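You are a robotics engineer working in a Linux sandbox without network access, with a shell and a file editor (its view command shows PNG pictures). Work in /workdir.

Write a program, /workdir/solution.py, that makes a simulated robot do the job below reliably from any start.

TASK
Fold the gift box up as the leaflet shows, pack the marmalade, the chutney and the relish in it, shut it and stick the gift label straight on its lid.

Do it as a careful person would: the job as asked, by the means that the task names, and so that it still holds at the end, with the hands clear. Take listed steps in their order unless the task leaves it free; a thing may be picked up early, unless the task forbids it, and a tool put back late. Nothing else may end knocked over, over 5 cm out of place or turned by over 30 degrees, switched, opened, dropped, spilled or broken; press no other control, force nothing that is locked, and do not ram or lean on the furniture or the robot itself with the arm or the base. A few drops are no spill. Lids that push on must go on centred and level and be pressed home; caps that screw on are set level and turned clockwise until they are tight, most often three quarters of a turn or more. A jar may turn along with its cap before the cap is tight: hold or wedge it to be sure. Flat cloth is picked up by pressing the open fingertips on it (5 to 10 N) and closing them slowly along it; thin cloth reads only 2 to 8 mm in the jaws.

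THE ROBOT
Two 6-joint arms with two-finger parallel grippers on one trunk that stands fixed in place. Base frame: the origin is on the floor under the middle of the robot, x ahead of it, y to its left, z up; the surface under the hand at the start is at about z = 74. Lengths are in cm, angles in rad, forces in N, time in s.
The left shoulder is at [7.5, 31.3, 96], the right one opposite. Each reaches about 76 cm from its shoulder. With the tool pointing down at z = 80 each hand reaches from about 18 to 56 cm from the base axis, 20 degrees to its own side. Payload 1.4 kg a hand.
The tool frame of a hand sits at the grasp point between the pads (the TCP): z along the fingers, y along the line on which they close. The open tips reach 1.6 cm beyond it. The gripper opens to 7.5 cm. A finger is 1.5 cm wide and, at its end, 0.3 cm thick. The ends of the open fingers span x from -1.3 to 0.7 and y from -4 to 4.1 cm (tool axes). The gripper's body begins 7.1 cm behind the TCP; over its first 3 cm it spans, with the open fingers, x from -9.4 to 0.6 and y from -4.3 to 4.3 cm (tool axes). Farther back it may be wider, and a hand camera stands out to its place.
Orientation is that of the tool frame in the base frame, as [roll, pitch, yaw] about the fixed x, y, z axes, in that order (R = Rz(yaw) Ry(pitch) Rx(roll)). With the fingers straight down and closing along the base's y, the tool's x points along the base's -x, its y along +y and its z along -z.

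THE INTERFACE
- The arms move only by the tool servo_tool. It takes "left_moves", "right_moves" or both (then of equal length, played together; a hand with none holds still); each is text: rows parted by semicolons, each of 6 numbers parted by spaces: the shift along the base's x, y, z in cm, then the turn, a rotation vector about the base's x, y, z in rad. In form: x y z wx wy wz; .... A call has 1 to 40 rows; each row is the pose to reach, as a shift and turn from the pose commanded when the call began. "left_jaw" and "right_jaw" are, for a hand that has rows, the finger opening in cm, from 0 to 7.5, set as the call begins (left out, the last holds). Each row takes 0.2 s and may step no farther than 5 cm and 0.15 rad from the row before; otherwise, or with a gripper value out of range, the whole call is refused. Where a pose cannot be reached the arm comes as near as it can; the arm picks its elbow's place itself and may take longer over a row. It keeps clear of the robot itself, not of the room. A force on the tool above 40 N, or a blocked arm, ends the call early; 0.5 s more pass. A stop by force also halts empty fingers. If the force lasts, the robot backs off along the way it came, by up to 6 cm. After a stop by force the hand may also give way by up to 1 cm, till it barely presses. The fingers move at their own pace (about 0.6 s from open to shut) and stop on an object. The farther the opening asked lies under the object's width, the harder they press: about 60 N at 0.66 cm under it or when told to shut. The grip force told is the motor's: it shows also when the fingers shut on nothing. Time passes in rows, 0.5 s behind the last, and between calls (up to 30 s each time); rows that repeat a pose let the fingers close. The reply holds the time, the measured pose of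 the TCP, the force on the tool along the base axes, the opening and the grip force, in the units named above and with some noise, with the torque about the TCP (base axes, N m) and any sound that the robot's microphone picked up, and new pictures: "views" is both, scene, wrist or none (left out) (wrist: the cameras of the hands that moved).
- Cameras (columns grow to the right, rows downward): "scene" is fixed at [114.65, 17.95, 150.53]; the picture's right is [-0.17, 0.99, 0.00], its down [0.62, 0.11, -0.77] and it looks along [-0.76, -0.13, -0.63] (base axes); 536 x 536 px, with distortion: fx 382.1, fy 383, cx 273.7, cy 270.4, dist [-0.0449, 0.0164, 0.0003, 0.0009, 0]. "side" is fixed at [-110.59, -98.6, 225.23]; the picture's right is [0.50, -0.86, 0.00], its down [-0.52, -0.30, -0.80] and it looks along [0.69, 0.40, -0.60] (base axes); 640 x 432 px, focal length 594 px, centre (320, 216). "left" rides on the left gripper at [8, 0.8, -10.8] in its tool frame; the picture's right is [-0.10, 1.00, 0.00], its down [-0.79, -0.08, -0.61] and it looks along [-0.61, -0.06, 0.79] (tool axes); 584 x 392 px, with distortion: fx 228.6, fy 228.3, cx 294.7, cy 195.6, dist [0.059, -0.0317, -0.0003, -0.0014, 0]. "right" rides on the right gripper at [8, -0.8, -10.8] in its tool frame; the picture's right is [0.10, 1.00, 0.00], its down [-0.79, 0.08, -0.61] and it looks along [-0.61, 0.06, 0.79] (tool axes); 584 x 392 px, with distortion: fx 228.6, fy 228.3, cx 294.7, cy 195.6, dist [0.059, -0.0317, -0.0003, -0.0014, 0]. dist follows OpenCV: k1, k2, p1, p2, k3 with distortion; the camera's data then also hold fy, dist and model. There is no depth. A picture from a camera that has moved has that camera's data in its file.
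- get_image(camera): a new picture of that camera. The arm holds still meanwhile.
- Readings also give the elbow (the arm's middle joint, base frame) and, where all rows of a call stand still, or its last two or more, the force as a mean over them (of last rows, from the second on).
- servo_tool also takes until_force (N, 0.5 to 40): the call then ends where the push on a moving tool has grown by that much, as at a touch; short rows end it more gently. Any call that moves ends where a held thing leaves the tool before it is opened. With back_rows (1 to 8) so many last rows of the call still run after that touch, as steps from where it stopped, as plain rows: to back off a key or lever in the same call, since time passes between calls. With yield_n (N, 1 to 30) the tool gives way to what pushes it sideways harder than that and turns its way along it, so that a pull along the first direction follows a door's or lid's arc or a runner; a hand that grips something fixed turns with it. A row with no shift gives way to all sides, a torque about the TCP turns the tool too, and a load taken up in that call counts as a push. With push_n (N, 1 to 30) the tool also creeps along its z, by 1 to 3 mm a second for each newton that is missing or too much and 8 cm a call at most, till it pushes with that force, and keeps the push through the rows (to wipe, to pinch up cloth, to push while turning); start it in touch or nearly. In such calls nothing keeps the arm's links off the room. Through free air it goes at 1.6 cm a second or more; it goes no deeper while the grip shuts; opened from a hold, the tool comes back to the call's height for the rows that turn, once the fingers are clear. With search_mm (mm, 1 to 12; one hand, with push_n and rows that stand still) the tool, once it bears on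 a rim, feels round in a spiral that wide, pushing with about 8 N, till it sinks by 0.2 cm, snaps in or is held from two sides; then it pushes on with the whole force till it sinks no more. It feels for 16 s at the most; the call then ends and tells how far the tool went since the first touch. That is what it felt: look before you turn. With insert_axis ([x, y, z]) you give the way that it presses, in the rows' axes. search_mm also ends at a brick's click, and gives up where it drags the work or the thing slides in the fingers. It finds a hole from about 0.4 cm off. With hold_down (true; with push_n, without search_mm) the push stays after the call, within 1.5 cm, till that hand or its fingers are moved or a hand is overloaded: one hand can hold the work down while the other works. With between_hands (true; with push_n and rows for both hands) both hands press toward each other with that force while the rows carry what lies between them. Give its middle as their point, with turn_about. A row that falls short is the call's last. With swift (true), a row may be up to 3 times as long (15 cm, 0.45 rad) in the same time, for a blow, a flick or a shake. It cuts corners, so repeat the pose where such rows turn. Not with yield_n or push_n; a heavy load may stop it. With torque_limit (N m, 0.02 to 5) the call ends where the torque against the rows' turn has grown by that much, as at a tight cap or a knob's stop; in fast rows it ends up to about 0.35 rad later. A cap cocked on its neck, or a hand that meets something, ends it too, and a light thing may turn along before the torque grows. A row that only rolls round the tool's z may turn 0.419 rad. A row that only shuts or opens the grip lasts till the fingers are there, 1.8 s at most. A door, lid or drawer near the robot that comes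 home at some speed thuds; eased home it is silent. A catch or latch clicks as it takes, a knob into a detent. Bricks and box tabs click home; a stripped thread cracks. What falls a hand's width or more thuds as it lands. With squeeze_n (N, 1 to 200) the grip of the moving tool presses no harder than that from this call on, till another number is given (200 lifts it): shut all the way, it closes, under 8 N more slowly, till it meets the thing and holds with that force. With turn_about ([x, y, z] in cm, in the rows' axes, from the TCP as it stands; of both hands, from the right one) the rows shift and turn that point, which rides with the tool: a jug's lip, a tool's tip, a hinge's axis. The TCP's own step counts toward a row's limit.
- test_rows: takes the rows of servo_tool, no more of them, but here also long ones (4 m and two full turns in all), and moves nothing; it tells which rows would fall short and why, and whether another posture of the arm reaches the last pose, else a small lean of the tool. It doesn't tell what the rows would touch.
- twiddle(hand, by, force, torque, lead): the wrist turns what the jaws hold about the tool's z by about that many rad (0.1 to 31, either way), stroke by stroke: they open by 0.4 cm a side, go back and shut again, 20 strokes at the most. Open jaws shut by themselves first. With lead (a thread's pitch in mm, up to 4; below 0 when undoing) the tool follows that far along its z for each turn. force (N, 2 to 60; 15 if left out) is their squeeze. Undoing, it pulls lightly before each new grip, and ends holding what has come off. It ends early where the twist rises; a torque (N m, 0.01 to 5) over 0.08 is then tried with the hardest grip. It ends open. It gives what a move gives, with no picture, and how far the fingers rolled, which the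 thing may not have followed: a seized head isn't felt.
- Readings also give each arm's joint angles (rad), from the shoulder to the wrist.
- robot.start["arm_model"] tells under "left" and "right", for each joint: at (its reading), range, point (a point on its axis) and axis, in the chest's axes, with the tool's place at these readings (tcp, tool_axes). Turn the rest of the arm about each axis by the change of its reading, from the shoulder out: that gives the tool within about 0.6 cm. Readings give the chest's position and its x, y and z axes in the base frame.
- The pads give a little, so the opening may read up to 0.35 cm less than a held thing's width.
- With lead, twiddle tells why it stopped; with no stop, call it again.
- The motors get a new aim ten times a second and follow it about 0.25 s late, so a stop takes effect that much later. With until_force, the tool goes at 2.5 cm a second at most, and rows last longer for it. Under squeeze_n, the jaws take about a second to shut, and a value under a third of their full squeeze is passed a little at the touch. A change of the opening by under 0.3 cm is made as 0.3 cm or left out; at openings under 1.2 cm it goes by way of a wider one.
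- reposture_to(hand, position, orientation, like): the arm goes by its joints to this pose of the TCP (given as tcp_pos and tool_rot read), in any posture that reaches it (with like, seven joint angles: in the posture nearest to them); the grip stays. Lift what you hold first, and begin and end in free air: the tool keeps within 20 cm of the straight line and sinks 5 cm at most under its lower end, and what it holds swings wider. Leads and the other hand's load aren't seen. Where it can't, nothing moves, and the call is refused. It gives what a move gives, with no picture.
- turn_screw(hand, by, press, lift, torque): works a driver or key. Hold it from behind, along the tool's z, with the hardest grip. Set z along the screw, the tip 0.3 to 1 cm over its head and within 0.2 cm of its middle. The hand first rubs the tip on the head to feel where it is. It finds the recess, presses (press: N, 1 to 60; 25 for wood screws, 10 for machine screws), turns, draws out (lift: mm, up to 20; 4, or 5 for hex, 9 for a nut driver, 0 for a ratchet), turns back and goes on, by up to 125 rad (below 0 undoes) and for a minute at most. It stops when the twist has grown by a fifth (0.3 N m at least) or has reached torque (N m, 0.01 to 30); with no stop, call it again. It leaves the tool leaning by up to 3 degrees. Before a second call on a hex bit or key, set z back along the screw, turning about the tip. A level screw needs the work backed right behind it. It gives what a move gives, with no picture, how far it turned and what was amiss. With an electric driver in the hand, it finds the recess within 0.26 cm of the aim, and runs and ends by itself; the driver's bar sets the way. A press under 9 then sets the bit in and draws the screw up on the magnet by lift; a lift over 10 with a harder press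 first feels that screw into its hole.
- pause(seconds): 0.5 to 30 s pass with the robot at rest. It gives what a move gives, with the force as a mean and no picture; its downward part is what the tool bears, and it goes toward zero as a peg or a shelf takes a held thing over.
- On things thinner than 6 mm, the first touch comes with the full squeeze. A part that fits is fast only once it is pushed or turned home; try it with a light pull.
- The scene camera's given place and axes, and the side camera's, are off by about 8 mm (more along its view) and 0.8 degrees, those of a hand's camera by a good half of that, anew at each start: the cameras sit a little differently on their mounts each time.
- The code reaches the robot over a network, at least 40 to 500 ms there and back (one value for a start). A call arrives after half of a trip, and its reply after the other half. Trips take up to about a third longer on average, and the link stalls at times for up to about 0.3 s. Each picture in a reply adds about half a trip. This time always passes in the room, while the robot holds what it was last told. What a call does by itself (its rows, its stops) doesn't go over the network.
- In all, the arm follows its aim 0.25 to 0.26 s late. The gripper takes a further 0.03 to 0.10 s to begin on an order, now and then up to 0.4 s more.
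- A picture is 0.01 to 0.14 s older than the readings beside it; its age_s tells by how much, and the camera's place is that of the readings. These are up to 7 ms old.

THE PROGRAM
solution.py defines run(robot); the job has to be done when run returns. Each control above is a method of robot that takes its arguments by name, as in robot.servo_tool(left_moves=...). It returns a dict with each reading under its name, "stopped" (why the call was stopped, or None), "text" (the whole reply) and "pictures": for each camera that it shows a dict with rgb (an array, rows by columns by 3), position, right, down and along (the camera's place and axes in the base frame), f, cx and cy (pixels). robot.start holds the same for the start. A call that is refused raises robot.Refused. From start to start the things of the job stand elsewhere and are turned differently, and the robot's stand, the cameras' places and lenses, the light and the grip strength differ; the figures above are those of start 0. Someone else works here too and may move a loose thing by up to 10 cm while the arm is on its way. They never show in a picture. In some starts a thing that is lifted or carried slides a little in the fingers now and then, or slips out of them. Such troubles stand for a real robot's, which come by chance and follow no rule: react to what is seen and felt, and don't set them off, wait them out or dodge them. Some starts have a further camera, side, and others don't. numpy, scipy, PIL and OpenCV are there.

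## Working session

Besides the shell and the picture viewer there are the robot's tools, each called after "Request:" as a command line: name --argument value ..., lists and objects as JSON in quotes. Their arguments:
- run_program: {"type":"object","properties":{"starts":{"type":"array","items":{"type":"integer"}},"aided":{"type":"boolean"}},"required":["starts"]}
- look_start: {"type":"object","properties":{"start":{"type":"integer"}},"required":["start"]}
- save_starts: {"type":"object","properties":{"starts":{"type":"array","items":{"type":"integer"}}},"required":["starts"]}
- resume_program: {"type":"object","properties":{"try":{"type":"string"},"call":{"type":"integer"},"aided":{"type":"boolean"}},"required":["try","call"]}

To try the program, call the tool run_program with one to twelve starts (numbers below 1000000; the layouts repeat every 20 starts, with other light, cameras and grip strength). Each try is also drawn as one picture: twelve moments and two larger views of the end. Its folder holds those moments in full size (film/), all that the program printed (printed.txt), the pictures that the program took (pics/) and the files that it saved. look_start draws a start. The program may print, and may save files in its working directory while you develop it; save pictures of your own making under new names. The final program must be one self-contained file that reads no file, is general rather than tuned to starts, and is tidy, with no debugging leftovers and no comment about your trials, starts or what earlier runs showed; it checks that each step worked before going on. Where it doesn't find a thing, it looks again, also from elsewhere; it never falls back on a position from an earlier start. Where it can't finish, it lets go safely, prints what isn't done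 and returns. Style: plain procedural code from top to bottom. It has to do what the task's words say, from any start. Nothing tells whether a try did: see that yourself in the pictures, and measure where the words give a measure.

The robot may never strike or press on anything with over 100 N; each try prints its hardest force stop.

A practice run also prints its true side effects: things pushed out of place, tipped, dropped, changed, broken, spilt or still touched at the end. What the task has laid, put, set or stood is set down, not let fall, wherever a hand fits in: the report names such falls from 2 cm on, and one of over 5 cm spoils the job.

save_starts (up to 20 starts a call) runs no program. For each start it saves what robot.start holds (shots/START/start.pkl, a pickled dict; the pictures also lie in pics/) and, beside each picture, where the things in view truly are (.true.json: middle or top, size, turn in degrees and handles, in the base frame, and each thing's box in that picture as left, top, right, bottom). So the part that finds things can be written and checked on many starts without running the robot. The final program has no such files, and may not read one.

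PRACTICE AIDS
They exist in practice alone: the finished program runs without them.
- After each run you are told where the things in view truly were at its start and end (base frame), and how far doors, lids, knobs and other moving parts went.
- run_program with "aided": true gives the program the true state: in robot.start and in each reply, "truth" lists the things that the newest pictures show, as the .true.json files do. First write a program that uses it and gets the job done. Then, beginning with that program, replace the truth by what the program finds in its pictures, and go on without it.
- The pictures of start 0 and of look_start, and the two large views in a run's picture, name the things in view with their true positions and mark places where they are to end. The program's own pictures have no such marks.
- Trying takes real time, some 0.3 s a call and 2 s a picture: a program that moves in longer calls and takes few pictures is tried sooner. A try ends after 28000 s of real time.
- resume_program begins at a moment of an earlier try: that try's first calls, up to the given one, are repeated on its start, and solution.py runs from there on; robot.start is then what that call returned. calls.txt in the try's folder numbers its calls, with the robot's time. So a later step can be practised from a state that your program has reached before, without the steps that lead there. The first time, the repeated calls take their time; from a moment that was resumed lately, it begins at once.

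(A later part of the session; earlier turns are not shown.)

```bash
cd /workdir && cat src/c_ctl.py src/d_cam.py src/f_things.py
```

```text
# ---------------------------------------------------------------- moving the soft arms

FLEX = np.array([0, 0.03, 0.01, 0.19, 0.26, 0]) * DEG  # bend that the motors don't read, per N m
PLAY = np.array([0.17, 0.03, 0.03, 0.11, 0.15, 0]) * DEG  # and play that they don't read
DRAG = np.array([0.35, 1.15, 1.05, 0.85, 0.95, 0.87]) * DEG  # how far friction keeps each joint behind its aim


def motor_angles(hand):
    return np.delete(np.array(S['reply'][hand + '_joint angles']), 2)


def unread(hand, q):
    torques = gravity(hand, q)
    return S[hand]['offset'] + FLEX * torques + PLAY * np.r_[-S[hand]['swung'], np.tanh(20 * torques[1:])]


def true_angles(hand):
    q = motor_angles(hand)
    return q + unread(hand, q)


def where(hand):
    return fk(hand, true_angles(hand)) if S['robot'] else S[hand]['goal'].pose


def as_read(hand, q):
    return inv(S[hand]['base']) @ fk(hand, q)


def opening(hand):
    return S['reply'][hand + '_finger_gap'] if S['robot'] else S[hand]['goal'].jaw


def check(condition, complaint):
    """In a rehearsal, all goes as planned."""
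    if S['robot'] and not condition:
        raise Trouble(complaint)


def set_goal(hand, step):
    S[hand].update(goal=step, body=bodies(hand, step))


def anchor(hand):
    """Gives the arm its present pose as an absolute aim, so that later rows start from a known pose."""
    q = np.clip(motor_angles(hand), Q_LOW + 0.02, Q_HIGH - 0.02)
    T = as_read(hand, q)
    with suppress(S['robot'].Refused):
        S['reply'] = S['robot'].reposture_to(hand=hand, position=T[:3, 3].tolist(), like=np.insert(q, 2, 0).tolist(),
                                             orientation=Rotation.from_matrix(T[:3, :3]).as_euler('xyz').tolist())
    S[hand].update(aim=T, want=q, way=np.zeros(6))
    set_goal(hand, S[hand]['goal']._replace(pose=where(hand), force=ZERO))


def begin(robot):
    start = robot.start
    cameras = {name: camera_pose(picture) for name, picture in start['pictures'].items()}
    S.update(robot=robot, reply=start, cameras=cameras, caution=0, retry=0, tries=[], patience=4, views=[], blocks={}, table=rectangle(0, 99, 99), folds=dict.fromkeys(PANELS, 0), most=dict.fromkeys(PANELS, 0))
    for hand in SIDE:
        T = pose(Rotation.from_euler('xyz', start[hand + '_tool_rot']).as_matrix(), start[hand + '_tcp_pos'])
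        S[hand] = dict(offset=np.zeros(6), base=np.eye(4), stand=np.eye(4), swung=0, mount=inv(T) @ cameras.pop(hand), drag=DRAG, bias=np.zeros(6),
                       goal=Step(T, opening(hand)), holding=False, laden=False, clicked=False, load=LOAD[0, :3])
        anchor(hand)


def between(A, B, t):
    return placed(rotvec(t * logrot(B[:3, :3] @ A[:3, :3].T)) @ A[:3, :3], (1 - t) * apply(A, TIP) + t * apply(B, TIP), TIP)


def apart(A, B):
    return max(np.linalg.norm(apply(A, p) - apply(B, p)) for p in (TIP, ZERO)), np.linalg.norm(logrot(B[:3, :3] @ A[:3, :3].T))


def aim_for(hand, T, force, point):
    """The pose to command so that the tool truly comes to T against the joints' friction and pushes with force."""
    arm = S[hand]
    q = ik(hand, T)[0]
    q = q - unread(hand, q) + give(hand, q, force, point)
    change = (q - arm['want']) / (0.15 * DEG)
    arm.update(way=np.clip(arm['way'] + change, -1, 1), swung=np.clip(arm['swung'] + 0.3 * change[0], -1, 1), want=q)
    drag = arm['drag'] * [1, 0.28 + 0.1 * abs(gravity(hand, q)[1]), 1, 1, 1, 1]
    return as_read(hand, np.clip(q + arm['way'] * drag + arm['bias'], Q_LOW + 0.005, Q_HIGH - 0.005))


def rows_to(aims):
    """The aims of each hand, with as many aims between them as the limits on a row ask for."""
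    rows = {hand: [S[hand]['aim']] for hand in aims}
    for together in zip(*aims.values()):
        count = max(int(max(length / 4.6, angle / 0.145)) + 1 for length, angle in (apart(rows[hand][-1], T) for hand, T in zip(aims, together)))
        for hand, T in zip(aims, together):
            rows[hand] += [between(rows[hand][-1], T, (k + 1) / count) for k in range(count)]
    return {hand: poses[1:] for hand, poses in rows.items()}


def send(aims, **options):
    """Plays lists of aims, one list for each hand. Card that only brushes past both fingers can stop a call, which is then taken up again."""
    actor = S[next(iter(aims))]
    while S['robot'] and all(aims.values()):
        rows = rows_to(aims)
        for hand in rows:
            start, part = S[hand]['aim'], rows[hand][:40]
            options[hand + '_moves'] = '; '.join(' '.join('%.5f' % v for v in np.r_[T[:3, 3] - start[:3, 3], logrot(T[:3, :3] @ start[:3, :3].T)]) for T in part)
            S[hand]['aim'] = part[-1]
        reply = S['reply'] = S['robot'].servo_tool(**options)
        stop, done = reply['stopped'], 40
        actor['clicked'] |= 'click' in reply['text']
        if any(float(cm) + 8 * float(rad) > 1.5 for cm, rad in re.findall(r'short by ([\d.]+) cm and ([\d.]+) rad', reply['text'])):
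            stop = 'out of reach'
        if stop:
            rows = {hand: rows.get(hand, [S[hand]['aim']] * max(map(len, rows.values()))) for hand in SIDE}
            goals = {hand: S[hand]['goal'] for hand in SIDE}
            for hand in SIDE:
                anchor(hand)
            lost = re.search(r'(\d*) \((\w+) hand\): the held thing left', stop)
            if not lost or S[lost[2]]['laden']:
                raise Trouble('a move ended early: ' + stop)
            done = int(lost[1] or len(part)) - 1
            for hand in SIDE:
                set_goal(hand, goals[hand])
        aims = {hand: poses[done:] for hand, poses in rows.items()}


def move(ways, pace=1.0, spin=0.035, rest=1, **options):
    """Takes hands through lists of steps, at pace cm and spin rad a row; the jaws go to the last step's opening at once. A hand that holds the box pushes back."""
    if not S['robot']:
        for hand, steps in ways.items():
            set_goal(hand, steps[-1])
        return
    for hand, steps in list(ways.items()):
        holder = S[other(hand)]
        if holder['holding'] and not holder['goal'].jaw and any(np.any(step.force) for step in steps + [S[hand]['goal']]):
            ways.setdefault(other(hand), [holder['goal']._replace(force=np.r_[-step.force[:2], holder['goal'].force[2]]) for step in steps])
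    aims = {hand: [] for hand in ways}
    for hand in ways:
        S[hand]['want'] = motor_angles(hand)
        if ways[hand][-1].jaw != S[hand]['goal'].jaw:
            options[hand + '_jaw'] = float(np.clip(ways[hand][-1].jaw, 0, 7.5))
    for together in zip(*ways.values()):
        legs = [(hand, S[hand]['goal'], step) for hand, step in zip(ways, together)]
        count = max(int(max(*np.divide(apart(a.pose, b.pose), [pace, spin]), np.linalg.norm(b.force - a.force) / 3) - 1e-6) + 1 for _, a, b in legs)
        for hand, a, b in legs:
            aims[hand] += [aim_for(hand, between(a.pose, b.pose, t), a.force + t * (b.force - a.force), b.point) for t in np.arange(1, count + 1) / count]
            set_goal(hand, b)
    send({hand: rows + rows[-1:] * rest for hand, rows in aims.items()}, **options)


def play(hand, steps, **options):
    """Takes a hand through steps, with a call for each opening of the jaws."""
    for _, part in groupby(steps, lambda step: step.jaw):
        move({hand: list(part)}, **options)


def set_jaw(hand, jaw, rows=3, **options):
    """Moves the fingers alone."""
    set_goal(hand, S[hand]['goal']._replace(jaw=jaw))
    send({hand: [S[hand]['aim']] * rows}, **{hand + '_jaw': float(np.clip(jaw, 0, 7.5))}, **options)


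def let_go(hand):
    """Takes a hand off the card that it presses or grips."""
    arm, goal = S[hand], S[hand]['goal']
    arm['holding'] = False
    if (goal.touch or np.any(goal.force)) and not arm['laden']:
        jaw = max(goal.jaw, 3.5 * bool(goal.touch))
        if jaw > goal.jaw or np.any(goal.force):
            move({hand: [Step(goal.pose, jaw)]}, rest=0, squeeze_n=200)
        ends = np.array([shift(far * unit(up * EZ - goal.pose[:3, 2])) @ goal.pose for far in (4, 8) for up in (0, 0.5, 3)])
        room = slack(hand, Step(np.r_[ends, [goal.pose]], jaw))
        if min(room[-1], slack(hand, Step(goal.pose))) < 0.2:
            move({hand: [Step(ends[np.argmax(np.minimum(room[:-1], 0.2))], jaw)]}, rest=0)
        set_goal(hand, Step(*arm['goal'][:2]))


def route(hand, step):
    """Joint angles, one set for each row, that take a hand through free air to a step."""
    way = [true_angles(hand)]
    way += find_way(hand, way[0], ik(hand, step.pose)[0], step.jaw)
    rows = [way[:1]]
    for a, b in zip(way, way[1:]):
        poses = fk(hand, np.linspace(a, b, 13))
        paces = np.interp(apply(poses, TIP)[1:, 2] - TABLE, [1.5, 5], [1.5, 4])
        spent = np.cumsum([0] + [max(np.divide(apart(*pair), [pace, 0.135])) + 1e-6 for pace, *pair in zip(paces, poses, poses[1:])])
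        rows += [a + np.outer(np.interp(np.linspace(0, spent[-1], int(spent[-1]) + 2)[1:], spent, np.linspace(0, 1, 13)), b - a), [b]]
    return np.concatenate(rows)


def stagger(routes, jaws):
    """Routes of one length, in which the second hand sets out as early as it safely may."""
    (first, these), (second, those) = routes.items()
    gaps = np.array([arms_gap(body(second, those, jaws[second]), middles) for middles in body(first, these, jaws[first])])
    for wait in range(len(these)):
        times = np.arange(max(len(these), wait + len(those)))
        i, j = np.minimum(times, len(these) - 1), np.clip(times - wait, 0, len(those) - 1)
        if (gaps[i, j] > 6)[(i < len(these) - 1) & (j > 0)].all():
            return {first: these[i], second: those[j]}


def hindered(hand, steps):
    return min(arms_slack(bodies(hand, step), S[other(hand)]['body']) for step in steps) < 1.5


def busy(hand):
    return S[hand]['laden'] or bool(S[hand]['goal'].touch) or np.any(S[hand]['goal'].force)


def travel(plans):
    """Takes hands through free air to the first of their steps, and an idle hand out of the way of those steps."""
    hands = sorted(plans, key=lambda hand: hindered(hand, plans[hand][:1]))
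    for hand in hands:
        let_go(hand)
        S[hand]['base'] = S[hand]['stand']
    if not busy(other(hands[0])) and hindered(hands[0], plans[hands[0]][:1 if hands[1:] else None]):
        park(other(hands[0]))
    starts, jaws, routes = {hand: Step(where(hand), S[hand]['goal'].jaw) for hand in hands}, {hand: plans[hand][0].jaw for hand in hands}, {}
    for hand in hands:
        routes[hand] = S['robot'] and route(hand, plans[hand][0])
        set_goal(hand, Step(*plans[hand][0][:2]))
    if S['robot']:
        for hand in hands:
            set_goal(hand, starts[hand])
        rows = stagger(routes, jaws) if hands[1:] else routes
        move({hand: [Step(T, jaws[hand]) for T in fk(hand, rows[hand][1:])] for hand in hands}, pace=4.5, spin=0.145, rest=0, squeeze_n=200)
        for hand in hands:
            learn_friction(hand, routes[hand][-1] - routes[hand][-5:][0])


def carry(hand, steps, load):
    """Travels with a thing in the fingers; load is its middle in the tool's frame."""
    S[hand]['load'] = load
    try:
        travel({hand: [step._replace(jaw=0) for step in steps]})
    finally:
        S[hand]['load'] = LOAD[0, :3]


def learn_friction(hand, moved):
    """Adapts the model of the joints' friction to where a free move has ended."""
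    arm = S[hand]
    miss = np.clip(arm['want'] - motor_angles(hand), -0.8 * DEG, 0.8 * DEG) * (arm['way'] * moved > 2 * DEG)
    arm['drag'] = np.clip(arm['drag'] + 0.15 * miss * arm['way'], 0.5 * DRAG, 1.7 * DRAG)
    arm['bias'] = np.clip(arm['bias'] + 0.15 * miss, -0.5 * DEG, 0.5 * DEG)


def parked(hand):
    return Step(pose(DOWN, [30, 38 * SIDE[hand], 98]), S[hand]['goal'].jaw)


def park(hand):
    travel({hand: [parked(hand)]})


def lag(hand):
    goal = S[hand]['goal']
    return apply(goal.pose, goal.point) - apply(where(hand), goal.point)


def follow(hand, steps, act=play, **options):
    """Takes a hand through steps one by one, pushing the harder the more it has fallen behind."""
    extra = ZERO
    for step in steps:
        act(hand, [step._replace(force=step.force + extra)], rest=0, **options)
        extra = 0.9 * extra + 1.6 * lag(hand)
        extra = extra / max(1, np.linalg.norm(extra) / 6)

# ---------------------------------------------------------------- cameras

View = namedtuple('View', 'rgb pose lens dist name clear')  # clear is 0 where the robot may be in the picture, else 1
PLATFORM = np.array(balls(range(-5, 16, 4), range(-42, 43, 3), [83.5], 3.6, 0) + balls([0], [0], range(88, 170, 4), 5, 0))[:, :4]


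def camera_pose(picture):
    return pose(np.array([picture['right'], picture['down'], picture['along']]).T, picture['position'])


def view_of(name, picture):
    """A picture with the best known pose of its camera."""
    lens = np.array([[picture['f'], 0, picture['cx']], [0, picture.get('fy', picture['f']), picture['cy']], [0, 0, 1]])
    T = where(name) @ S[name]['mount'] if name in SIDE else S['cameras'][name]
    view = View(np.asarray(picture['rgb']), T, lens, np.array(picture.get('dist', np.zeros(5)), float), name, np.ones(np.shape(picture['rgb'])[:2], np.float32))
    parts = [PLATFORM]
    for hand in SIDE:
        q = true_angles(hand)
        parts += [np.c_[body(hand, q, opening(hand)), RADII + 0.25], np.linspace([6, 30 * SIDE[hand], 92, 7], [*links(hand, q)[2][:3, 3], 6], 8)]
    parts = np.concatenate(parts)
    for pixel, (x, y, depth), radius in zip(project(view, parts[:, :3]), apply(inv(T), parts[:, :3]), parts[:, 3]):
        if depth > 1.5 * radius:
            size = picture['f'] * radius / depth * np.array([np.linalg.norm([x, y, depth]) / depth, 1]) + 2
            cv2.ellipse(view.clear, pixel.round().astype(int).tolist(), size.astype(int).tolist(), np.arctan2(y, x) / DEG, 0, 360, 0, -1)
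    return view


def look(name):
    return view_of(name, S['robot'].get_image(camera=name)['pictures'][name])


def project(view, points):
    x, y, z = np.moveaxis(apply(inv(view.pose), points), -1, 0)
    x, y = x / np.maximum(z, 0.01), y / np.maximum(z, 0.01)
    k1, k2, p1, p2, k3 = view.dist
    r2 = np.minimum(x * x + y * y, 2.6)
    scale = 1 + k1 * r2 + k2 * r2 ** 2 + k3 * r2 ** 3
    bent = np.stack([x * scale + 2 * p1 * x * y + p2 * (r2 + 2 * x * x), y * scale + p1 * (r2 + 2 * y * y) + 2 * p2 * x * y], -1)
    return np.where((x * x + y * y < 9)[..., None], bent * np.diag(view.lens)[:2] + view.lens[:2, 2], -999)


def rays(view, pixels):
    straight = cv2.undistortPoints(np.reshape(pixels, (-1, 1, 2)).astype(float), view.lens, view.dist)[:, 0]
    return np.c_[straight, np.ones(len(straight))] @ view.pose[:3, :3].T


def on_level(view, pixels, z):
    way = rays(view, pixels)
    return view.pose[:3, 3] + way * (z - view.pose[2, 3]) / way[:, 2:]


def in_picture(view, pixels, border=3):
    return ((pixels > border) & (pixels < np.array(view.rgb.shape[1::-1]) - border)).all(-1)


def sample(image, pixels):
    """An image's values at an array of places, rows by columns by 2."""
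    return cv2.remap(image, (pixels - 0.5).astype(np.float32), None, cv2.INTER_LINEAR, borderMode=cv2.BORDER_REPLICATE)

# ---------------------------------------------------------------- the things round the box

JARS = ('marmalade', 'chutney', 'relish')
JAR_RADIUS, JAR_HEIGHT, JAR_TOP = 2.2, 4.2, 78.8
TRAY = rectangle(-13, 13, 5.5)
LABEL, LABEL_LEVEL = rectangle(-4.25, 4.25, 3), 81.5  # its frame lies in its middle, with x toward the top of its lettering


def find_leaflet(views):
    shapes = [(rectangle(-2.5, 2, 27), -1), (rectangle(0, 2, 21), 1)]
    return match(views, 'leaflet', shapes, TABLE, S['box'][:2, 3] + [38, 0], 28, np.arange(-45, 46, 2) * DEG)


def find_tray(views):
    shapes = [(rectangle(-16, 16, 8.5), -1), (TRAY, 1), (rectangle(-10, 10, 2), 0)]
    return match(views, 'tray', shapes, TABLE + 0.8, (45, 0), 70, np.arange(0, 180, 3) * DEG)


def find_feeder(views):
    shapes = [(rectangle(-1, 9.5, 5.8), -0.6), (LABEL, 1)]
    return match(views, 'feeder', shapes, LABEL_LEVEL, (45, 0), 75, np.arange(0, 360, 6) * DEG)


def find_jar(views, name, around, spread):
    """The lid must have the jar's colour, and what lies round the jar must not."""
    foot = np.r_[around, JAR_TOP - JAR_HEIGHT]
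    leans = [(view.pose[:2, 3] - around) * JAR_HEIGHT / (view.pose[2, 3] - foot[2]) for view in views]
    shapes = [(disc(3.4), -1), (hull(np.r_[disc(JAR_RADIUS), disc(2, np.mean(leans, 0))]), 0), (disc(JAR_RADIUS), 1)]
    return match(views, name, shapes, JAR_TOP, around, spread, [0], 0.1)


def find_label(views, near):
    shapes = [(LABEL + 0.6 * np.sign(LABEL), -1), (LABEL, 1), (LABEL - 0.9 * np.sign(LABEL), 0)]
    return match(views, 'label', shapes, near[2, 3], near[:2, 3], 2, heading(near) + np.arange(-18, 18.1, 0.75) * DEG, 0.05)


def jar_block(place):
    return Block(shift(place), [-2, -2, -JAR_HEIGHT], [2, 2, 0])


def in_box(point):
    return outside(PANELS['base'].corners, apply(inv(S['box']), point)) < -1


def packed(name):
    return in_box(S['blocks'][name].pose[:3, 3])


def note_jar(name, place):
    """A jar stands on the tray, on the box's floor or on the table."""
    floors = [level for T, corners, level in [(S['blocks']['tray'].pose, TRAY, 0.6), (S['box'], PANELS['base'].corners, CARD)] if outside(corners, apply(inv(T), [*place, TABLE])) < 0]
    S['blocks'][name] = jar_block([*place, TABLE + JAR_HEIGHT + max(floors, default=0)])


def note_tray(tray):
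    S['blocks']['tray'] = Block(tray, [-13.5, -6, -1], [13.5, 6, 0.5])


def note_label(label):
    S['blocks']['feeder'] = Block(label, [-1.2, -6, -7.5], [9.8, 6, -0.4])


def seek_jar(hand, name):
    """Looks from above for a jar, from farther off too if need be, and for the tray and the other jars."""
    top, views = S['blocks'][name].pose[:3, 3], []
    for away, spread in [([-2, 0, 23], 13), ([-8, 8 * SIDE[hand], 34], 25), ([2, -10 * SIDE[hand], 34], 35)]:
        views.append(look_at(hand, top, away))
        tray, fit = find_tray(views); log('tray', fit, (tray - S['blocks']['tray'].pose)[:2, 3])
        if fit > 0.5:
            note_tray(tray)
        found = {jar: find_jar(views, jar, S['blocks'][jar].pose[:2, 3], spread) for jar in JARS if not packed(jar)}
        log('jars', *[(jar[0], seen[:2, 3] - TRUTH[jar]['centre'][:2] if jar in TRUTH else '', round(fit, 2)) for jar, (seen, fit) in found.items()])
        for jar, (seen, fit) in found.items():
            if fit > 0.5:
                note_jar(jar, seen[:2, 3])
        if found[name][1] > 0.5:
            return
    raise Trouble('the %s is not to be found' % name)


def find_things():
    """Finds the blank and what stands round it, with further looks over the table as long as something is in doubt."""
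    views = calibrate_arms() + calibrate_cameras()
    for aside in (0, 35, 20):
        if aside:
            views += [look_at(hand, S['box'][:3, 3] + [12, s * aside, 0], [-10, 0, 36]) for hand, s in SIDE.items()]
        (leaflet, tray, label), fits = zip(find_leaflet(views), find_tray(views), find_feeder(views)); log('things', np.array(fits))
        if np.greater(fits, [0.45, 0.36, 0.55]).all():
            break
    check(fits[1] > 0.25 and fits[2] > 0.4, 'the jars or the label are not to be found')
    S.update(seen=card_state(), blocks={'leaflet': Block(leaflet @ pose(turn(EY, 26 * DEG), ZERO), [-0.5, -22, 0], [16, 22, 32])})
    note_tray(tray)
    note_label(label)
    for name in JARS:
        note_jar(name, find_jar(views, name, tray[:2, 3], 12)[0][:2, 3])
    seek_jar('left' if tray[1, 3] > 0 else 'right', JARS[1])
    feet = [(S['box'], OUTLINE), (leaflet, rectangle(0, 10, 21)), (tray, TRAY), (label, rectangle(-1, 9.5, 5.8))]
    S['table'] = hull(np.concatenate([corners @ T[:2, :2].T + T[:2, 3] for T, corners in feet]))
```

```bash
cd /workdir && cat src/g_fold.py
```

```text
# ---------------------------------------------------------------- ways to fold

def attitudes():
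    """Tool axes spread evenly from pointing down to pointing level."""
    k = np.arange(170) + 0.5
    tilt, toward = np.arccos(1 - k / 170), k * np.pi * (3 - 5 ** 0.5)
    return (turn(EZ, toward[:, None]) @ turn(EY, tilt[:, None]) @ turn(EZ, np.arange(0, 360, 15) * DEG - toward[:, None]) @ DOWN).reshape(-1, 3, 3)


ATTITUDES = attitudes()
STEEP = ATTITUDES[ATTITUDES[:, 2, 2] < -0.72][::5]
NAIL = np.array([0, 0, 1.35])
ON_BASE = [(x, y) for x in (-3.5, 0, 3.5) for y in (1, 4.5, 8)]
ON_FLAP = [(x, y) for x in (-4.5, -2, 1, 4) for y in (14.5, 15.7)]


def presses(hand, spots, scenes, force, level=CARD):
    """Poses in which the shut fingers press on spots of level card and are clear of everything in all scenes, and their room."""
    spots, axes = np.repeat([[x, y, level + 0.3] for x, y in spots], len(STEEP), 0), np.tile(STEEP, (len(spots), 1, 1))
    poses = placed(axes, apply(S['box'], spots), NAIL)
    spare = slack_of_reachable(hand, Step(poses, 0, -force * EZ, touch=lying()), alone=True)
    spots, poses, spare = (part[spare > -0.3] for part in (spots, poses, spare))
    middles, now = body(hand, ik(hand, poses)[0], 0), panel_frames()
    for changes in scenes:
        moved = {name: frame for name, frame in panel_frames(changes).items() if not np.allclose(frame, now[name])}
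        if 'box' in changes:
            step = Step(placed(poses[:, :3, :3], apply(changes['box'], spots), NAIL), 0, -force * EZ, TIP, changes, lying())
            spare = np.minimum(spare, slack_of_reachable(hand, step, spare > -0.3, True))
        elif moved:
            spare = np.minimum(spare, card_slack(middles, moved, ()))
    if not (spare > -0.3).any():
        raise Trouble('the %s hand has no room to hold the box' % hand)
    return Step(poses[spare > -0.3], 0, -force * EZ), spare[spare > -0.3]


def best_plans(hand, plans, costs, purpose, alone=True):
    spare = rate(hand, plans, alone)
    costs = tightness(spare).max(0) + tightness(spare).mean(0) + costs + 0.1 * S['retry'] * np.random.default_rng(S['retry']).random(len(plans))
    chosen(hand, plans, spare, costs, purpose)
    if spare.min(0).max() < -0.4:
        raise Trouble('the %s hand has no room to %s' % (hand, purpose))
    return [(plans[k], costs[k]) for k in np.argsort(costs) if spare[:, k].min() >= -0.4][:12]


def cheapest(choices, *planners):
    """The choice for which the best plans of all planners together cost least."""
    costs = {}
    for choice in choices:
        with suppress(Trouble):
            costs[choice] = sum(planner(choice)[1] for planner in planners)
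    return min(costs, key=costs.get, default=choices[0])


def hold_for(hand, rated, spots, force=18, level=CARD):
    """Picks the plan for a hand and the place of the other hand that go together best, holds the box down there and takes the hand to its start."""
    holder, scenes = other(hand), [step.folds for step in rated[0][0] if step.folds]
    if min(box_room(S['box'][None], changes) for changes in scenes) < min(0.3, box_room(S['box'][None]) - 0.1):
        raise Trouble('the card has no room to be folded')
    holds, spare = presses(holder, [(x, y * SIDE[holder]) for x, y in spots], scenes[::-1], force, level)
    balls = bodies(holder, holds)
    stays = (np.abs(holds.pose - S[holder]['goal'].pose) < [0.05, 0.05, 0.05, 0.5]).all((1, 2)) & S[holder]['holding']
    room = np.array([np.min([arms_slack(balls, bodies(hand, step)) for step in steps[::-2]], 0) for steps, _ in rated])
    spin = np.array([np.max([abs(np.cross(apply(step.pose, step.point) - apply(holds.pose, TIP), step.force)[:, 2]) for step in steps], 0) for steps, _ in rated])
    costs = 0.03 * spin + 0.04 * np.linalg.norm(apply(holds.pose, TIP) - S['box'][:3, 3], axis=1) + tightness(spare) + 3 * tightness(room / 5) + 0.7 * holds.pose[:, 2, 2] - stays + 99 * (room < 0) + [[cost] for _, cost in rated]
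    plan, hold = np.unravel_index(costs.argmin(), costs.shape)
    say('hold', holder, min(spare[hold], room[plan, hold]), Step(holds.pose[hold]), rated[plan][0][1])
    if room[plan, hold] < 0:
        raise Trouble('the hands have no room side by side')
    T, steps = holds.pose[hold], rated[plan][0]
    goals = {one: way for one, way, idle in [(holder, [Step(shift(2 * EZ) @ T)], stays[hold]), (hand, steps, S[hand]['laden'] or S[hand]['goal'] is steps[0])] if not idle}
    if goals:
        approach(goals)
    if holder in goals:
        move({holder: [Step(T), Step(T, force=holds.force)]}, pace=0.7, rest=0)
        S[holder]['holding'] = True
    return steps


def slide_box(target, force=7):
    """Slides the blank over the table under the fingertips of both hands."""
    start = S['box']
    scenes = [{'box': between(start, target, t)} for t in np.linspace(0.24, 1.2, 5)]  # the card creeps back under the fingers
    ways = {}
    for hand, s in SIDE.items():
        spots = [(x, s * y) for x in (-3.5, 0, 3.5) for y in ((7, 12, 15) if S['folds'][hand + ' outer'] < 5 else (6.5,))] + [(9, s * 12), (18, s * 12)] * bool(S['folds']['back'] + S['folds']['lid'] < 6)
        holds, spare = presses(hand, spots, scenes, force, LABEL_SEAT[2] if shut() else CARD)
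        inmost = (s * apply(inv(start), bodies(hand, holds)[1])[..., 1] - RADII)[:, :-len(FOREARM)].min(1)
        T = holds.pose[np.argmin(tightness(spare) + tightness(inmost / 4) + 0.7 * holds.pose[:, 2, 2])]
        places = [apply(box @ inv(start) @ T, NAIL) for box in [start] + [scene['box'] for scene in scenes]]
        rub = [(0.38 + 0.15 * shut()) * force * (b - a) / (np.linalg.norm(b - a) + 0.05) for a, b in zip(places, places[1:])]
        ways[hand] = [Step(T), Step(T, force=-force * EZ)] + [Step(placed(T[:3, :3], p, NAIL), force=f - force * EZ) for p, f in zip(places, rub[:1] + rub)]
    approach({hand: [Step(shift(2 * EZ) @ way[0].pose)] for hand, way in ways.items()})
    move(ways, pace=0.6)
    move({hand: [S[hand]['goal']._replace(force=S[hand]['goal'].force + lag(hand) * [1.3, 1.3, 0])] for hand in SIDE})
    for hand in SIDE: probe(hand, "slide")
    note_box(target)
    move({hand: [Step(way[-1].pose), Step(shift(2.5 * EZ) @ way[-1].pose)] for hand, way in ways.items()}, rest=0)


def across(frame, tilt, lean, flip):
    """Tool axes that close across a crease: tilted in the sense of the fold, and leaning along the crease."""
    return frame[:3, :3] @ folded(tilt) @ turn(EX, lean * DEG) @ turn(EZ, flip * np.pi / 2) @ DOWN


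def pad_end(lean, flip, half):
    """The lowest point of a pad; half is its distance from the jaws' middle toward the panel's free edge."""
    return np.array([0.6 * np.sign(lean * flip), -flip * half, 1.6])


def pinch_up(hand, name, places):
    """Starts a fold in a panel that lies on the table: one fingertip stands before the edge, the other behind the crease; they close, and the hand tips over."""
    frame, rest, length = crease(name), S['folds'][name] * DEG, panel_length(name)
    span = length * np.cos(rest)
    jaw, tilt = min(7.5, span + 1.2), 37 - S['folds'][name] * ('inner' in name)
    touch, gap = lying(0.8), (jaw - span) / 2 + (0, 0, 0.3, -0.15)[S['retry'] % 4]

    def plan(place, lean, flip):
        heel, toe = pad_end(lean, flip, -jaw / 2), pad_end(lean, flip, jaw / 2)

        def step(point, out, height, tilt, down=0):
            return Step(placed(across(frame, tilt, lean, flip), apply(frame, [out, place, height - CARD / 2]), point), jaw, -down * EZ, point, None, touch)
        return [step(toe, span + gap + 0.2, 2 + length * np.sin(rest), -4), step(toe, span + gap, 1, -4), step(toe, span + gap, 0, -4), step(toe, span + gap, 0, -4, 5),
                *(step(heel, span + gap - jaw, *part) for part in [(CARD, -2.5, 15), (0.4, tilt / 2, 18), (0.4, tilt, 15), (1, tilt), (4.4, tilt / 2)])]
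    choices = [(place, lean, flip) for place in places for lean in range(-30, 31, 6) for flip in (1, -1)]
    steps = best_plans(hand, [plan(*choice) for choice in choices], [0.0007 * lean ** 2 for _, lean, _ in choices], 'pinch the ' + name)[0][0]
    approach({hand: steps})
    miss = ZERO
    for _ in range(4):
        move({hand: [step._replace(pose=shift(miss) @ step.pose) for step in steps[1:4]]}, pace=0.4, rest=0)
        log('toe', -frame[:3, :3].T @ (lag(hand) - miss))
        if abs((lag(hand) - miss) @ frame[:3, 0]) < 0.22:
            break
        miss = miss + 0.8 * (lag(hand) - miss) * [1, 1, 0]
    toe, heel = steps[3].point, steps[4].point
    stand = placed(steps[4].pose[:3, :3], [*apply(where(hand), toe)[:2], TABLE], toe)
    move({hand: [Step(stand, jaw, -20 * EZ, (2 * heel + toe) / 3)]}, pace=0.3)
    set_jaw(hand, span - 0.6, 1, squeeze_n=12)
    heel = heel * [1, opening(hand) / jaw, 1]
    foot = np.minimum(apply(where(hand), heel), [np.inf, np.inf, TABLE + 0.4])
    move({hand: [step._replace(pose=placed(step.pose[:3, :3], foot, heel), jaw=span - 0.6, point=heel) for step in steps[5:7]]}, rest=0)
    log('gaps %.2f %.2f foot %.2f' % (2 * abs(heel[1]), opening(hand), apply(inv(frame), foot)[0]))
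    set_jaw(hand, 7.5, squeeze_n=200)
    move({hand: [step._replace(jaw=7.5) for step in steps[7:]]}, pace=1.5, spin=0.08, rest=0)
    note_fold(name, S['folds'][name] + tilt)


def scoop(name, stance, jaw, tilt, angle, push=1, out=0, up=0):
    """The step in which the outer finger of the open hand bears on a panel's edge or, once the panel leans away, on its back."""
    place, lean, flip = stance
    frame, length = crease(name), panel_length(name)
    depth = np.interp(angle, [55, 85, 120], [np.clip((length * np.sin(S['folds'][name] * DEG) - 0.35) / np.cos(tilt * DEG), 0.3, 1.8), 2.4, 1.8])
    tip = folded(angle) @ [length, place, -CARD / 2] - depth * folded(max(angle, 90 + tilt)) @ EX + out * EX + up * folded(tilt) @ EZ
    force = push * frame[:3, :3] @ folded(angle) @ [-np.interp(angle - tilt, [30, 70], [3, 0]), 0, resistance(name, angle) / np.hypot(*tip[::2])]
    point = pad_end(lean, flip, jaw / 2)
    return Step(placed(across(frame, tilt, lean, flip), apply(frame, tip), point), jaw, force, point, {name: angle}, lying() + (name,))


def scoop_to(name, stance, jaw, first, last, end):
    rest = S['folds'][name]
    return ([scoop(name, stance, jaw, first, rest, 0, out, up) for out, up in [(1, 2.5), (1, 0), (0.1, 0)]]
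            + [scoop(name, stance, jaw, np.interp(angle, [60, 90], [first, last]), angle) for angle in np.linspace(rest, end, int((end - rest) / 14) + 2)])


def stances(places, most=33):
    return [(place, lean, flip) for place in places for lean in np.linspace(-most, most, 7) for flip in (1, -1)]


def sweep_over(hand, name, places, end):
    """Folds a panel whose edge is off the table far over, and lets it come back gently."""
    rest = rest_after(name, end)

    def plan(stance, first, last):
        back = [scoop(name, stance, 3.5, last, rest + part * (end - rest), part) for part in (0.75, 0.5, 0.25)]
        return scoop_to(name, stance, 3.5, first, last, end) + back + [scoop(name, stance, 3.5, last, rest, 0, 1, up) for up in (0, 5)]
    choices = [(stance, first, last) for stance in stances(places) for first, last in [(-8, 0), (-15, -15), (-22, -10), (-30, -15)]]
    steps = hold_for(hand, best_plans(hand, [plan(*choice) for choice in choices], [0.006 * abs(stance[1]) + 0.05 * first for stance, first, _ in choices], 'fold the ' + name), ON_BASE)
    low = [step for step in steps[1:-5] if step.folds[name] < max(65, S['folds'][name] + 1)]
    move({hand: low}, pace=0.4)
    follow(hand, steps[1 + len(low):-5] + steps[-6:-5], pace=0.5); show(hand)
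    move({hand: steps[-5:]}, rest=0)
    note_fold(name, end)


def take_up(hand, name, places, course, spots=None):
    """Raises a panel whose edge is off the table till the fingers can grip it, and carries it through a list of folds."""
    upright = panel_frames({name: 90})[name]

    def plan(stance, first):
        grip = scoop(name, stance, 4.5, 0, 90, 0, 2.1)

        def carried(folds, jaw=0, back=0):
            T = panel_frames(folds)[name] @ inv(upright) @ grip.pose @ shift([0, 0, -back])
            return Step(T, jaw, carrying_force(folds, name, T[:3, 3]) * (jaw == 0), ZERO, folds, grip.touch)
        return (scoop_to(name, stance, 4.5, first, 0, 90) + [scoop(name, stance, 1.5, 0, 90)] + [carried(folds) for folds in [{name: 90}] + course]
                + [carried(course[-1], 3.5), carried(course[-1], 3.5, 3.5)])
    choices = [(stance, first) for stance in stances(places) for first in (-22, -15, -8, -1)]
    rated = best_plans(hand, [plan(*choice) for choice in choices], [0.004 * abs(stance[1]) + 0.04 * first for stance, first in choices], 'raise the ' + name)
    split = -len(course) - 2
    steps = hold_for(hand, [(steps[:split] if spots else steps, cost) for steps, cost in rated], ON_BASE)
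    steps = next(whole for whole, _ in rated if whole[0] is steps[0])
    move({hand: steps[1:split - 4]}, pace=0.4, rest=0)
    follow(hand, steps[split - 4:split - 1] + steps[split - 2:split - 1], pace=0.4)
    move({hand: [steps[split - 1]]}, pace=0.4, rest=0)
    set_jaw(hand, 0, 1); probe(hand, 'grip')
    S[hand]['laden'] = True
    if spots:
        hold_for(hand, [(steps[split - 1:], 0)], spots)
    move({hand: steps[split:-2]}); show(hand)
    S[hand]['laden'] = False
    set_jaw(hand, 3.5, 1)
    S['folds'].update(course[-1])
    move({hand: steps[-2:]}, rest=0)


def carrying_force(folds, held, point):
    """The push at a point of the held panel that keeps the first of the folds against its crease, with a little pull away from the crease."""
    name = next(iter(folds))
    frame, torque = crease(name, folds), resistance(name, folds[name])
    if name != held:
        point, torque = crease(held, folds)[:3, 3], torque - resistance(held, folds[held], 90)
    arm = apply(inv(frame), point) * [1, 0, 1]
    return frame[:3, :3] @ (np.cross(-EY, arm) * torque / (arm @ arm) + unit(arm))


def attitude_chain(spares):
    """The cheapest smooth chain of attitudes through stations; each of spares gives the room at its station for the attitudes wanted."""
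    turns = np.zeros((len(ATTITUDES), 1))
    chains, costs, least = np.zeros((1, 0), int), np.zeros(1), np.full(1, 9.0)
    for spare_at in spares:
        spare = spare_at(turns.min(1) < 0.5)
        total = costs + np.where(turns < 0.5, 2 * turns ** 2, 1e9)
        kept = np.argsort(total.min(1) + tightness(spare))[:np.clip((spare > -1).sum(), 1, 300)]
        before = total.argmin(1)[kept]
        chains, costs, least = np.c_[chains[before], kept], total[kept, before] + tightness(spare[kept]), np.minimum(least[before], spare[kept])
        turns = np.arccos(np.clip((ATTITUDES.reshape(-1, 9) @ ATTITUDES[kept].reshape(-1, 9).T - 1) / 2, -1, 1))
    best = np.argmin(costs + len(spares) * tightness(least))
    return least[best], ATTITUDES[chains[best]]


def push_plan(hand, name, end, course, alone=True):
    """The start, the way there and the way back for a fingertip that folds an upright panel. For each angle, course gives the point of the flat blank on whose back it bears, and the other folds that yield meanwhile."""
    rest, back = S['folds'][name], rest_after(name, end)
    angles, sense = np.linspace(rest, end, int(abs(end - rest) / 18) + 2), np.sign(end - rest)

    def step(finger, R, angle, torque=0, gap=0):
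        point, folds = course(angle)
        touched = min(PANELS, key=lambda panel: outside(PANELS[panel].corners, np.array(point)))
        T, radius = panel_frames({name: angle, **folds})[touched], (point - PANELS[name].hinge[:2]) @ PANELS[name].out[:2]
        reach = 0.3 + np.abs(T[:3, 2] @ R)[..., :2] @ [0.3, 0.15 * (finger == 0)]
        nail = NAIL + 2.65 * finger * EY
        at = apply(T, [*point, CARD / 2]) - np.multiply.outer(reach + gap + CARD / 2, sense * T[:3, 2])
        return Step(placed(R, np.maximum(at, [-np.inf, -np.inf, TABLE + 1.4]), nail), 5 * abs(finger), torque / radius * T[:3, 2], nail, {name: angle, **folds}, () if gap else (touched,))

    def room(finger, angle, gap, wanted):
        spare = slack_of_reachable(hand, step(finger, ATTITUDES, angle, gap=gap), wanted, alone)
        spare, bearing, folds = np.minimum(spare, 4 * spare), step(finger, ATTITUDES, angle), course(angle)[1]
        for sway in [{fold: folds[fold] + off} for fold in folds for off in (-7, 7)] or [{}]:
            spare = np.minimum(spare, slack_of_reachable(hand, bearing._replace(folds={name: angle, **sway}), spare > -0.25, alone))
        return spare
    plans = []
    for finger in (0, 1, -1):
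        plans.append(attitude_chain([partial(room, finger, angle, np.interp(angle, [50, 110], [1.5, 0.8])) for angle in angles]) + (finger,))
        if plans[-1][0] > 0.1:
            break
    spare, chain, finger = max(plans, key=lambda plan: plan[0])
    steps = [step(finger, R, angle, resistance(name, angle)) for R, angle in zip(chain, angles)]
    say('push %d' % finger, hand, spare, steps[0], steps[len(steps) // 2], steps[-1])
    if spare < -0.4:
        raise Trouble('the %s hand has no room to fold the %s' % (hand, name))
    way = [(R, angle) for R, angle in zip(chain, angles) if sense * (angle - back) > -18][::-1]
    return (step(finger, chain[0], rest, gap=1.5), steps,
            [step(finger, R, angle, sense * max(sense * resistance(name, angle, end), 0)) for R, angle in way] + [step(finger, *way[-1], gap=0.8)])


def push_over(hand, name, end, course):
    start, forth, back = push_plan(hand, name, end, course)
    hold_for(hand, [([start] + forth, 0)], ON_BASE + [(0, 13)])
    move({hand: forth}, pace=0.6, rest=2); show(hand)
    move({hand: back}, spin=0.06, rest=0)
    note_fold(name, end)


def fold_ear(hand, name):
    """The finger bears low and far out, for a new crease is stiffer than the wall's; the wall first rises under the push and then sags."""
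    wall = PANELS[name].parent
    rest, now, most = S['folds'][name], S['folds'][wall], min(S['most'][wall], 77)
    risen = np.interp(rest, [0, 20, 40], [0.7 * most + 0.3 * now + 9, now + 6, now])

    def course(angle):
        lean = np.interp((angle - rest) / (157 - rest), [0, 0.15, 0.5, 1], [now, risen, risen - 3, min(now, most - 15)])
        return (PANELS[wall].hinge[0] + PANELS[wall].out[0] * np.interp(angle, [0, 60], [2.25, 2.5]), np.interp(angle, [60, 110], [13.5, 13]) * SIDE[hand]), {wall: lean}
    if locked(other(hand)):
        carry_box(other(hand), S['box'])
        push_held(hand, name, 157, [course(90)[0]])
    else:
        push_over(hand, name, 157, course)


def push_back_wall(hand):
    push_over(hand, 'back', 146, lambda _: ((11, 6 * SIDE[hand]), {}))


def raise_side(hand):
    """Slips a finger under the front edge of a side's inner wall and swings the whole side up, without bending it any further."""
    outer, inner, s = hand + ' outer', hand + ' inner', SIDE[hand]
    jaw, end = 5.5, 94

    def plan(tilt, yaw):
        R = S['box'][:3, :3] @ turn(EZ, -s * yaw * DEG) @ turn(EY, -tilt * DEG) @ turn(EZ, s * np.pi / 2) @ DOWN

        def step(angle, bend=0, ahead=0.6, up=0):
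            folds = {outer: angle, inner: S['folds'][inner] + bend}
            edge = apply(panel_frames(folds)[inner], [-5.15, s * np.interp(angle, [0, 60], [22, 21]), 0])
            point = np.array([0.6, -np.sign(R[2, 1]) * jaw / 2, 1.6 - np.interp(angle, [20, 60], [under / -R[2, 2], 2.4])])
            return Step(placed(R, edge + S['box'][:3, :3] @ [ahead, 0, up], point), jaw, ZERO, point, folds, (inner,))
        return ([step(start, 0, -2, 3), step(start, 0, -2), step(start)] + [step(angle, 16) for angle in np.linspace(start + 5, end, 7)]
                + [step(angle, 8) for angle in (70, 55)] + [step(38), step(36, 0, -3)])
    start, under = S['folds'][outer], np.clip(apply(panel_frames()[inner], [0, s * 22, 0])[2] - TABLE - 0.6 - 0.15 * (S['retry'] % 2), 0.25, 1.5)
    choices = [(tilt, yaw) for tilt in (42, 47, 52) for yaw in range(-24, 25, 8)]
    rated = best_plans(hand, [plan(*choice) for choice in choices], [0.01 * abs(yaw) - 0.02 * tilt for tilt, yaw in choices], 'raise its side')
    steps = hold_for(hand, rated, ON_BASE)
    for k in range(1, 10, 2):
        move({hand: steps[k:k + 2]}, pace=0.5)
    show(hand)
    move({hand: steps[11:]}, pace=0.5)
    note_fold(outer, end - 12)


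def pull_side_up(hand):
    """Raises a side by a grip on its inner wall, when that has become too limp to lift it."""
    take_up(hand, hand + ' inner', (-1, 0, 1), [{hand + ' outer': a, hand + ' inner': b} for a, b in [(20, 70), (50, 45), (80, 20), (94, 10), (70, 25), (50, 35)]])


def wall_grip(name, stance, angle, jaw, out=0, down=0):
    """The step in which the fingers reach over a wall from its top."""
    place, lean, flip = stance
    frame, double = crease(name), name.endswith('outer')
    tip = apply(frame, folded(angle) @ [3.3 + out, place, 0.33 * double])
    return Step(placed(across(frame, angle - 90, lean, flip), tip, TIP), jaw, -down * EZ, TIP, {name: angle}, tuple(panel for panel in PANELS if panel.split()[0] == name.split()[0] and 'wing' not in panel))


def carry_box(hand, target):
    """Takes the box by the finished wall on the hand's side, slides it to a pose and keeps hold of it there."""
    start = S['box']

    def plan(stance):
        steps = [wall_grip(hand + ' outer', stance, 90, *part) for part in [(4, 5), (4, 0), (0, 0, 1.5)]]
        return steps + [steps[-1]._replace(pose=box @ inv(start) @ steps[-1].pose, folds={'box': box}) for box in (between(start, target, t) for t in (0.33, 0.67, 1))]
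    choices = stances((-2, 0, 2), 42)
    steps = best_plans(hand, [plan(stance) for stance in choices], [0.005 * abs(stance[1]) for stance in choices], 'take the box')[0][0]
    approach({hand: steps})
    move({hand: steps[1:2]})
    set_jaw(hand, 0, 1, squeeze_n=30)
    S[hand]['clicked'] = not S['robot'] or 0.4 < opening(hand) < 1.6; probe(hand, 'wall')
    check(S[hand]['clicked'], 'no finished wall is in the hand')
    move({hand: steps[2:] + [steps[-1]._replace(force=-7 * EZ)]})
    note_box(target)


def ear_hold(hand):
    """Steps that lay a finger's back edge across the back ear of the hand's side and draw the back wall upright by it, till the other finger bears on the front ear."""
    ears, s = (hand + ' back ear', hand + ' front ear'), SIDE[hand]

    def plan(lean, swing):
        R = across(crease('front'), 0, s * lean, -s) @ turn(unit([1, 0, -1]), s * swing * DEG)
        jaw = 2.8 * np.cos(swing * DEG) - 1
        edge = np.array([-1.8, -s * (jaw / 2 + 0.3), 0.25])

        def step(part, down=0, ahead=0, inward=0, height=0):
            folds = {name: S['folds'][name] + part * (end - S['folds'][name]) for name, end in [('back', 92), (ears[0], 90)]}
            at = apply(panel_frames(folds)[ears[0]], [10.9, 13.6 * s, CARD / 2])
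            return Step(placed(R, at + height * EZ, edge), jaw, S['box'][:3, :3] @ [-ahead, -s * inward, -down], edge, {**folds, 'front': 90, 'lid': min(S['folds']['lid'], -1)}, ears)
        return [step(0, height=2.5), step(0), step(0, 7)] + [step(part, 7, 1.5) for part in (0.2, 0.4, 0.6, 0.8, 1)] + [step(1, 8, 4.5), step(1, 17, 1, 1.5)]
    choices = [(lean, swing) for lean in range(18, 43, 6) for swing in (0, 10, 20, 30)]
    return best_plans(hand, [plan(*choice) for choice in choices], [0.01 * (swing - lean) for lean, swing in choices], 'hold the walls up')[0][0]


def hold_walls_up(hand):
    """Sets the front and back walls upright and keeps them so with one hand."""
    helper, drawing = other(hand), ear_hold(hand)
    rest = S['folds']['front']
    plans = [[wall_grip('front', stance, *part) for part in [(rest, 4.5, 5), (rest, 4.5), (91, 0), (91, 3), (91, 3, 5)]] for stance in stances((3 * SIDE[hand], 4.5 * SIDE[hand]))]
    room = np.array([min(arms_slack(bodies(helper, steps[k]), bodies(hand, drawing[-1])) for k in (2, 4)) for steps in plans])
    steps = best_plans(helper, plans, 3 * tightness(room / 3), 'take the front wall')[0][0]
    approach({helper: steps})
    move({helper: steps[1:2]})
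    set_jaw(helper, 0, 1, squeeze_n=30)
    move({helper: steps[2:3]})
    S['folds']['front'] = 90
    travel({hand: drawing})
    move({hand: drawing[1:3]}, pace=0.4); probe(hand, 'landed')
    move({hand: drawing[3:]}, pace=0.4); probe(hand, 'drawn')
    S['folds'].update({'back': 90, hand + ' back ear': 90})
    set_jaw(helper, 3, 1, squeeze_n=200)
    move({helper: steps[4:]}, rest=0)


def roll_over(hand):
    """Takes the half-raised side between the open fingers from outside, pushes it upright and turns its inner wall down. Then the hand grips both walls and leans inward, which shears the inner one down till its tabs click."""
    outer, top, inner = (hand + part for part in (' outer', ' top', ' inner'))
    frame, touch = crease(outer), (outer, top, inner, hand + ' front ear', hand + ' back ear')
    bent, firm = np.interp(roll(hand), [35, 90], [0, 1]), locked(other(hand))
    clear = apply(inv(frame) @ panel_frames()[inner], [0, 20.2 * SIDE[hand], -1.6]) + [3.1 + 2.5 * bent, 0, -3.1 - bent]

    def plan(first, last, lean, flip):
        def step(out, height, tilt, jaw, wall=90, rolled=180, push=0, down=0):
            point, place = np.array([0, -flip * max(jaw, 0.95) / 2, 1.6]), np.interp(rolled, [110, 140], [first, last])
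            folds = {outer: wall, top: rolled / 2, inner: rolled / 2} if wall else None
            return Step(placed(across(frame, tilt, lean, flip), apply(frame, [out, place, height]), point), jaw, -push * frame[:3, 0] - down * EZ, point, folds, touch if wall else ())
        return [step(*clear[::2], -45, 4.4, 0, 0), step(5.5, 4.6 - bent, -45, 4.4, 70, 25, 1), step(2.8, 5 - bent, -45, 4.4, 82, 25, 1.5), step(0.9, 5.1 - bent / 2, -42, 4.4, 90, 50, 3, 2),
                step(0.5, 5 - bent / 2, -25, 4.4, 90, 85, 2.5, 2), step(0.4, 4.6 - bent / 2, -10, 4.4, 90, 110, 2, 3), step(0.4, 3.5, -4, 4.4, 90, 140, 1.5, 4), step(0.14, 3.7, 0, 0, down=2),
                step(0.35, 5.5, 0, 1.4), step(0.14, 5.5, 0, 0)] + [step(0.14, 5.2, tilt, 0, down=9) for tilt in (18, 25 + 7 * firm)] + [step(0.6, 5.5, 4, 2), step(1.2, 6, 0, 4), step(1.2, 9, 0, 4)]
    choices = [(first, last, lean, flip) for first, last in [(0, 0), (0, 1.5), (0, -1.5), (1, -1), (-1, 1)] for lean in range(-42, 43, 6) for flip in (1, -1)]
    steps = best_plans(hand, [plan(*choice) for choice in choices], [0.004 * abs(lean) + 0.03 * abs(first - last) for first, last, lean, _ in choices], 'roll its side over', firm)[0][0]
    S[hand]['clicked'] = False
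    travel({hand: steps})
    move({hand: steps[1:7]}, pace=0.4); show(hand)
    check(lag(hand)[2] > -2.2, 'the fingers are caught on top of the wall')
    move({hand: steps[7:8]}, rest=3); probe(hand)
    if firm:
        park(other(hand))
    for _ in range(7):
        for step in steps[8:12]:
            move({hand: [step]}, rest=1 + 2 * (step.jaw != S[hand]['goal'].jaw)); probe(hand)
        if S[hand]['clicked']:
            break
    show(hand)
    play(hand, steps[12:], spin=0.05, rest=0)
    S[hand]['clicked'] |= S['folds'][outer] > 80 or not S['robot']
    S['folds'].update(steps[-1].folds)


def raise_back(hand):
    """Takes the lid's flap, and by it swings the lid and the back wall as far over as there is room."""
    course = [dict(back=a, tuck=b) for a, b in [(20, 70), (50, 45), (80, 20), (110, -10), (142, -48), (153, -60), (130, -35), (105, -15), (85, 0)]]
    course = [folds for folds in course if S['folds']['back'] < folds['back'] < 150 or folds['back'] > 150 and box_room(S['box'][None], folds) > 0.3]
    take_up(hand, 'tuck', SIDE[hand] * np.array([0, 3, 5.5]), course, ON_FLAP)
    S['folds'].update(back=68, lid=8, tuck=-16)


def push_held(hand, name, end, points, act=play):
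    """Bends a panel while the other hand has hold of the box, at the first of the points where there is room."""
    try:
        start, forth, back = push_plan(hand, name, end, lambda _: (points[0], {}), False)
    except Trouble:
        if not points[1:]:
            raise
        return push_held(hand, name, end, points[1:], act)
    travel({hand: [start]})
    follow(hand, forth + forth[-1:], act, pace=0.6); show(hand)
    act(hand, back, spin=0.06, rest=0)
    note_fold(name, end)


def close_side(hand):
    """Rolls a half-raised side over the ears, while the other hand keeps the walls upright and the box in its place."""
    holder = other(hand)
    if locked(holder):
        carry_box(holder, S['box'])
    else:
        hold_walls_up(holder)
    if S['folds']['lid'] > -8:
        push_held(hand, 'lid', -50, [(21.5, place * SIDE[holder]) for place in (6, 3, 0)])
    survey([hand])
    check(min(S['folds']['front'], S['folds']['back']) > 80, 'the walls are not upright')
    roll_over(hand)
```

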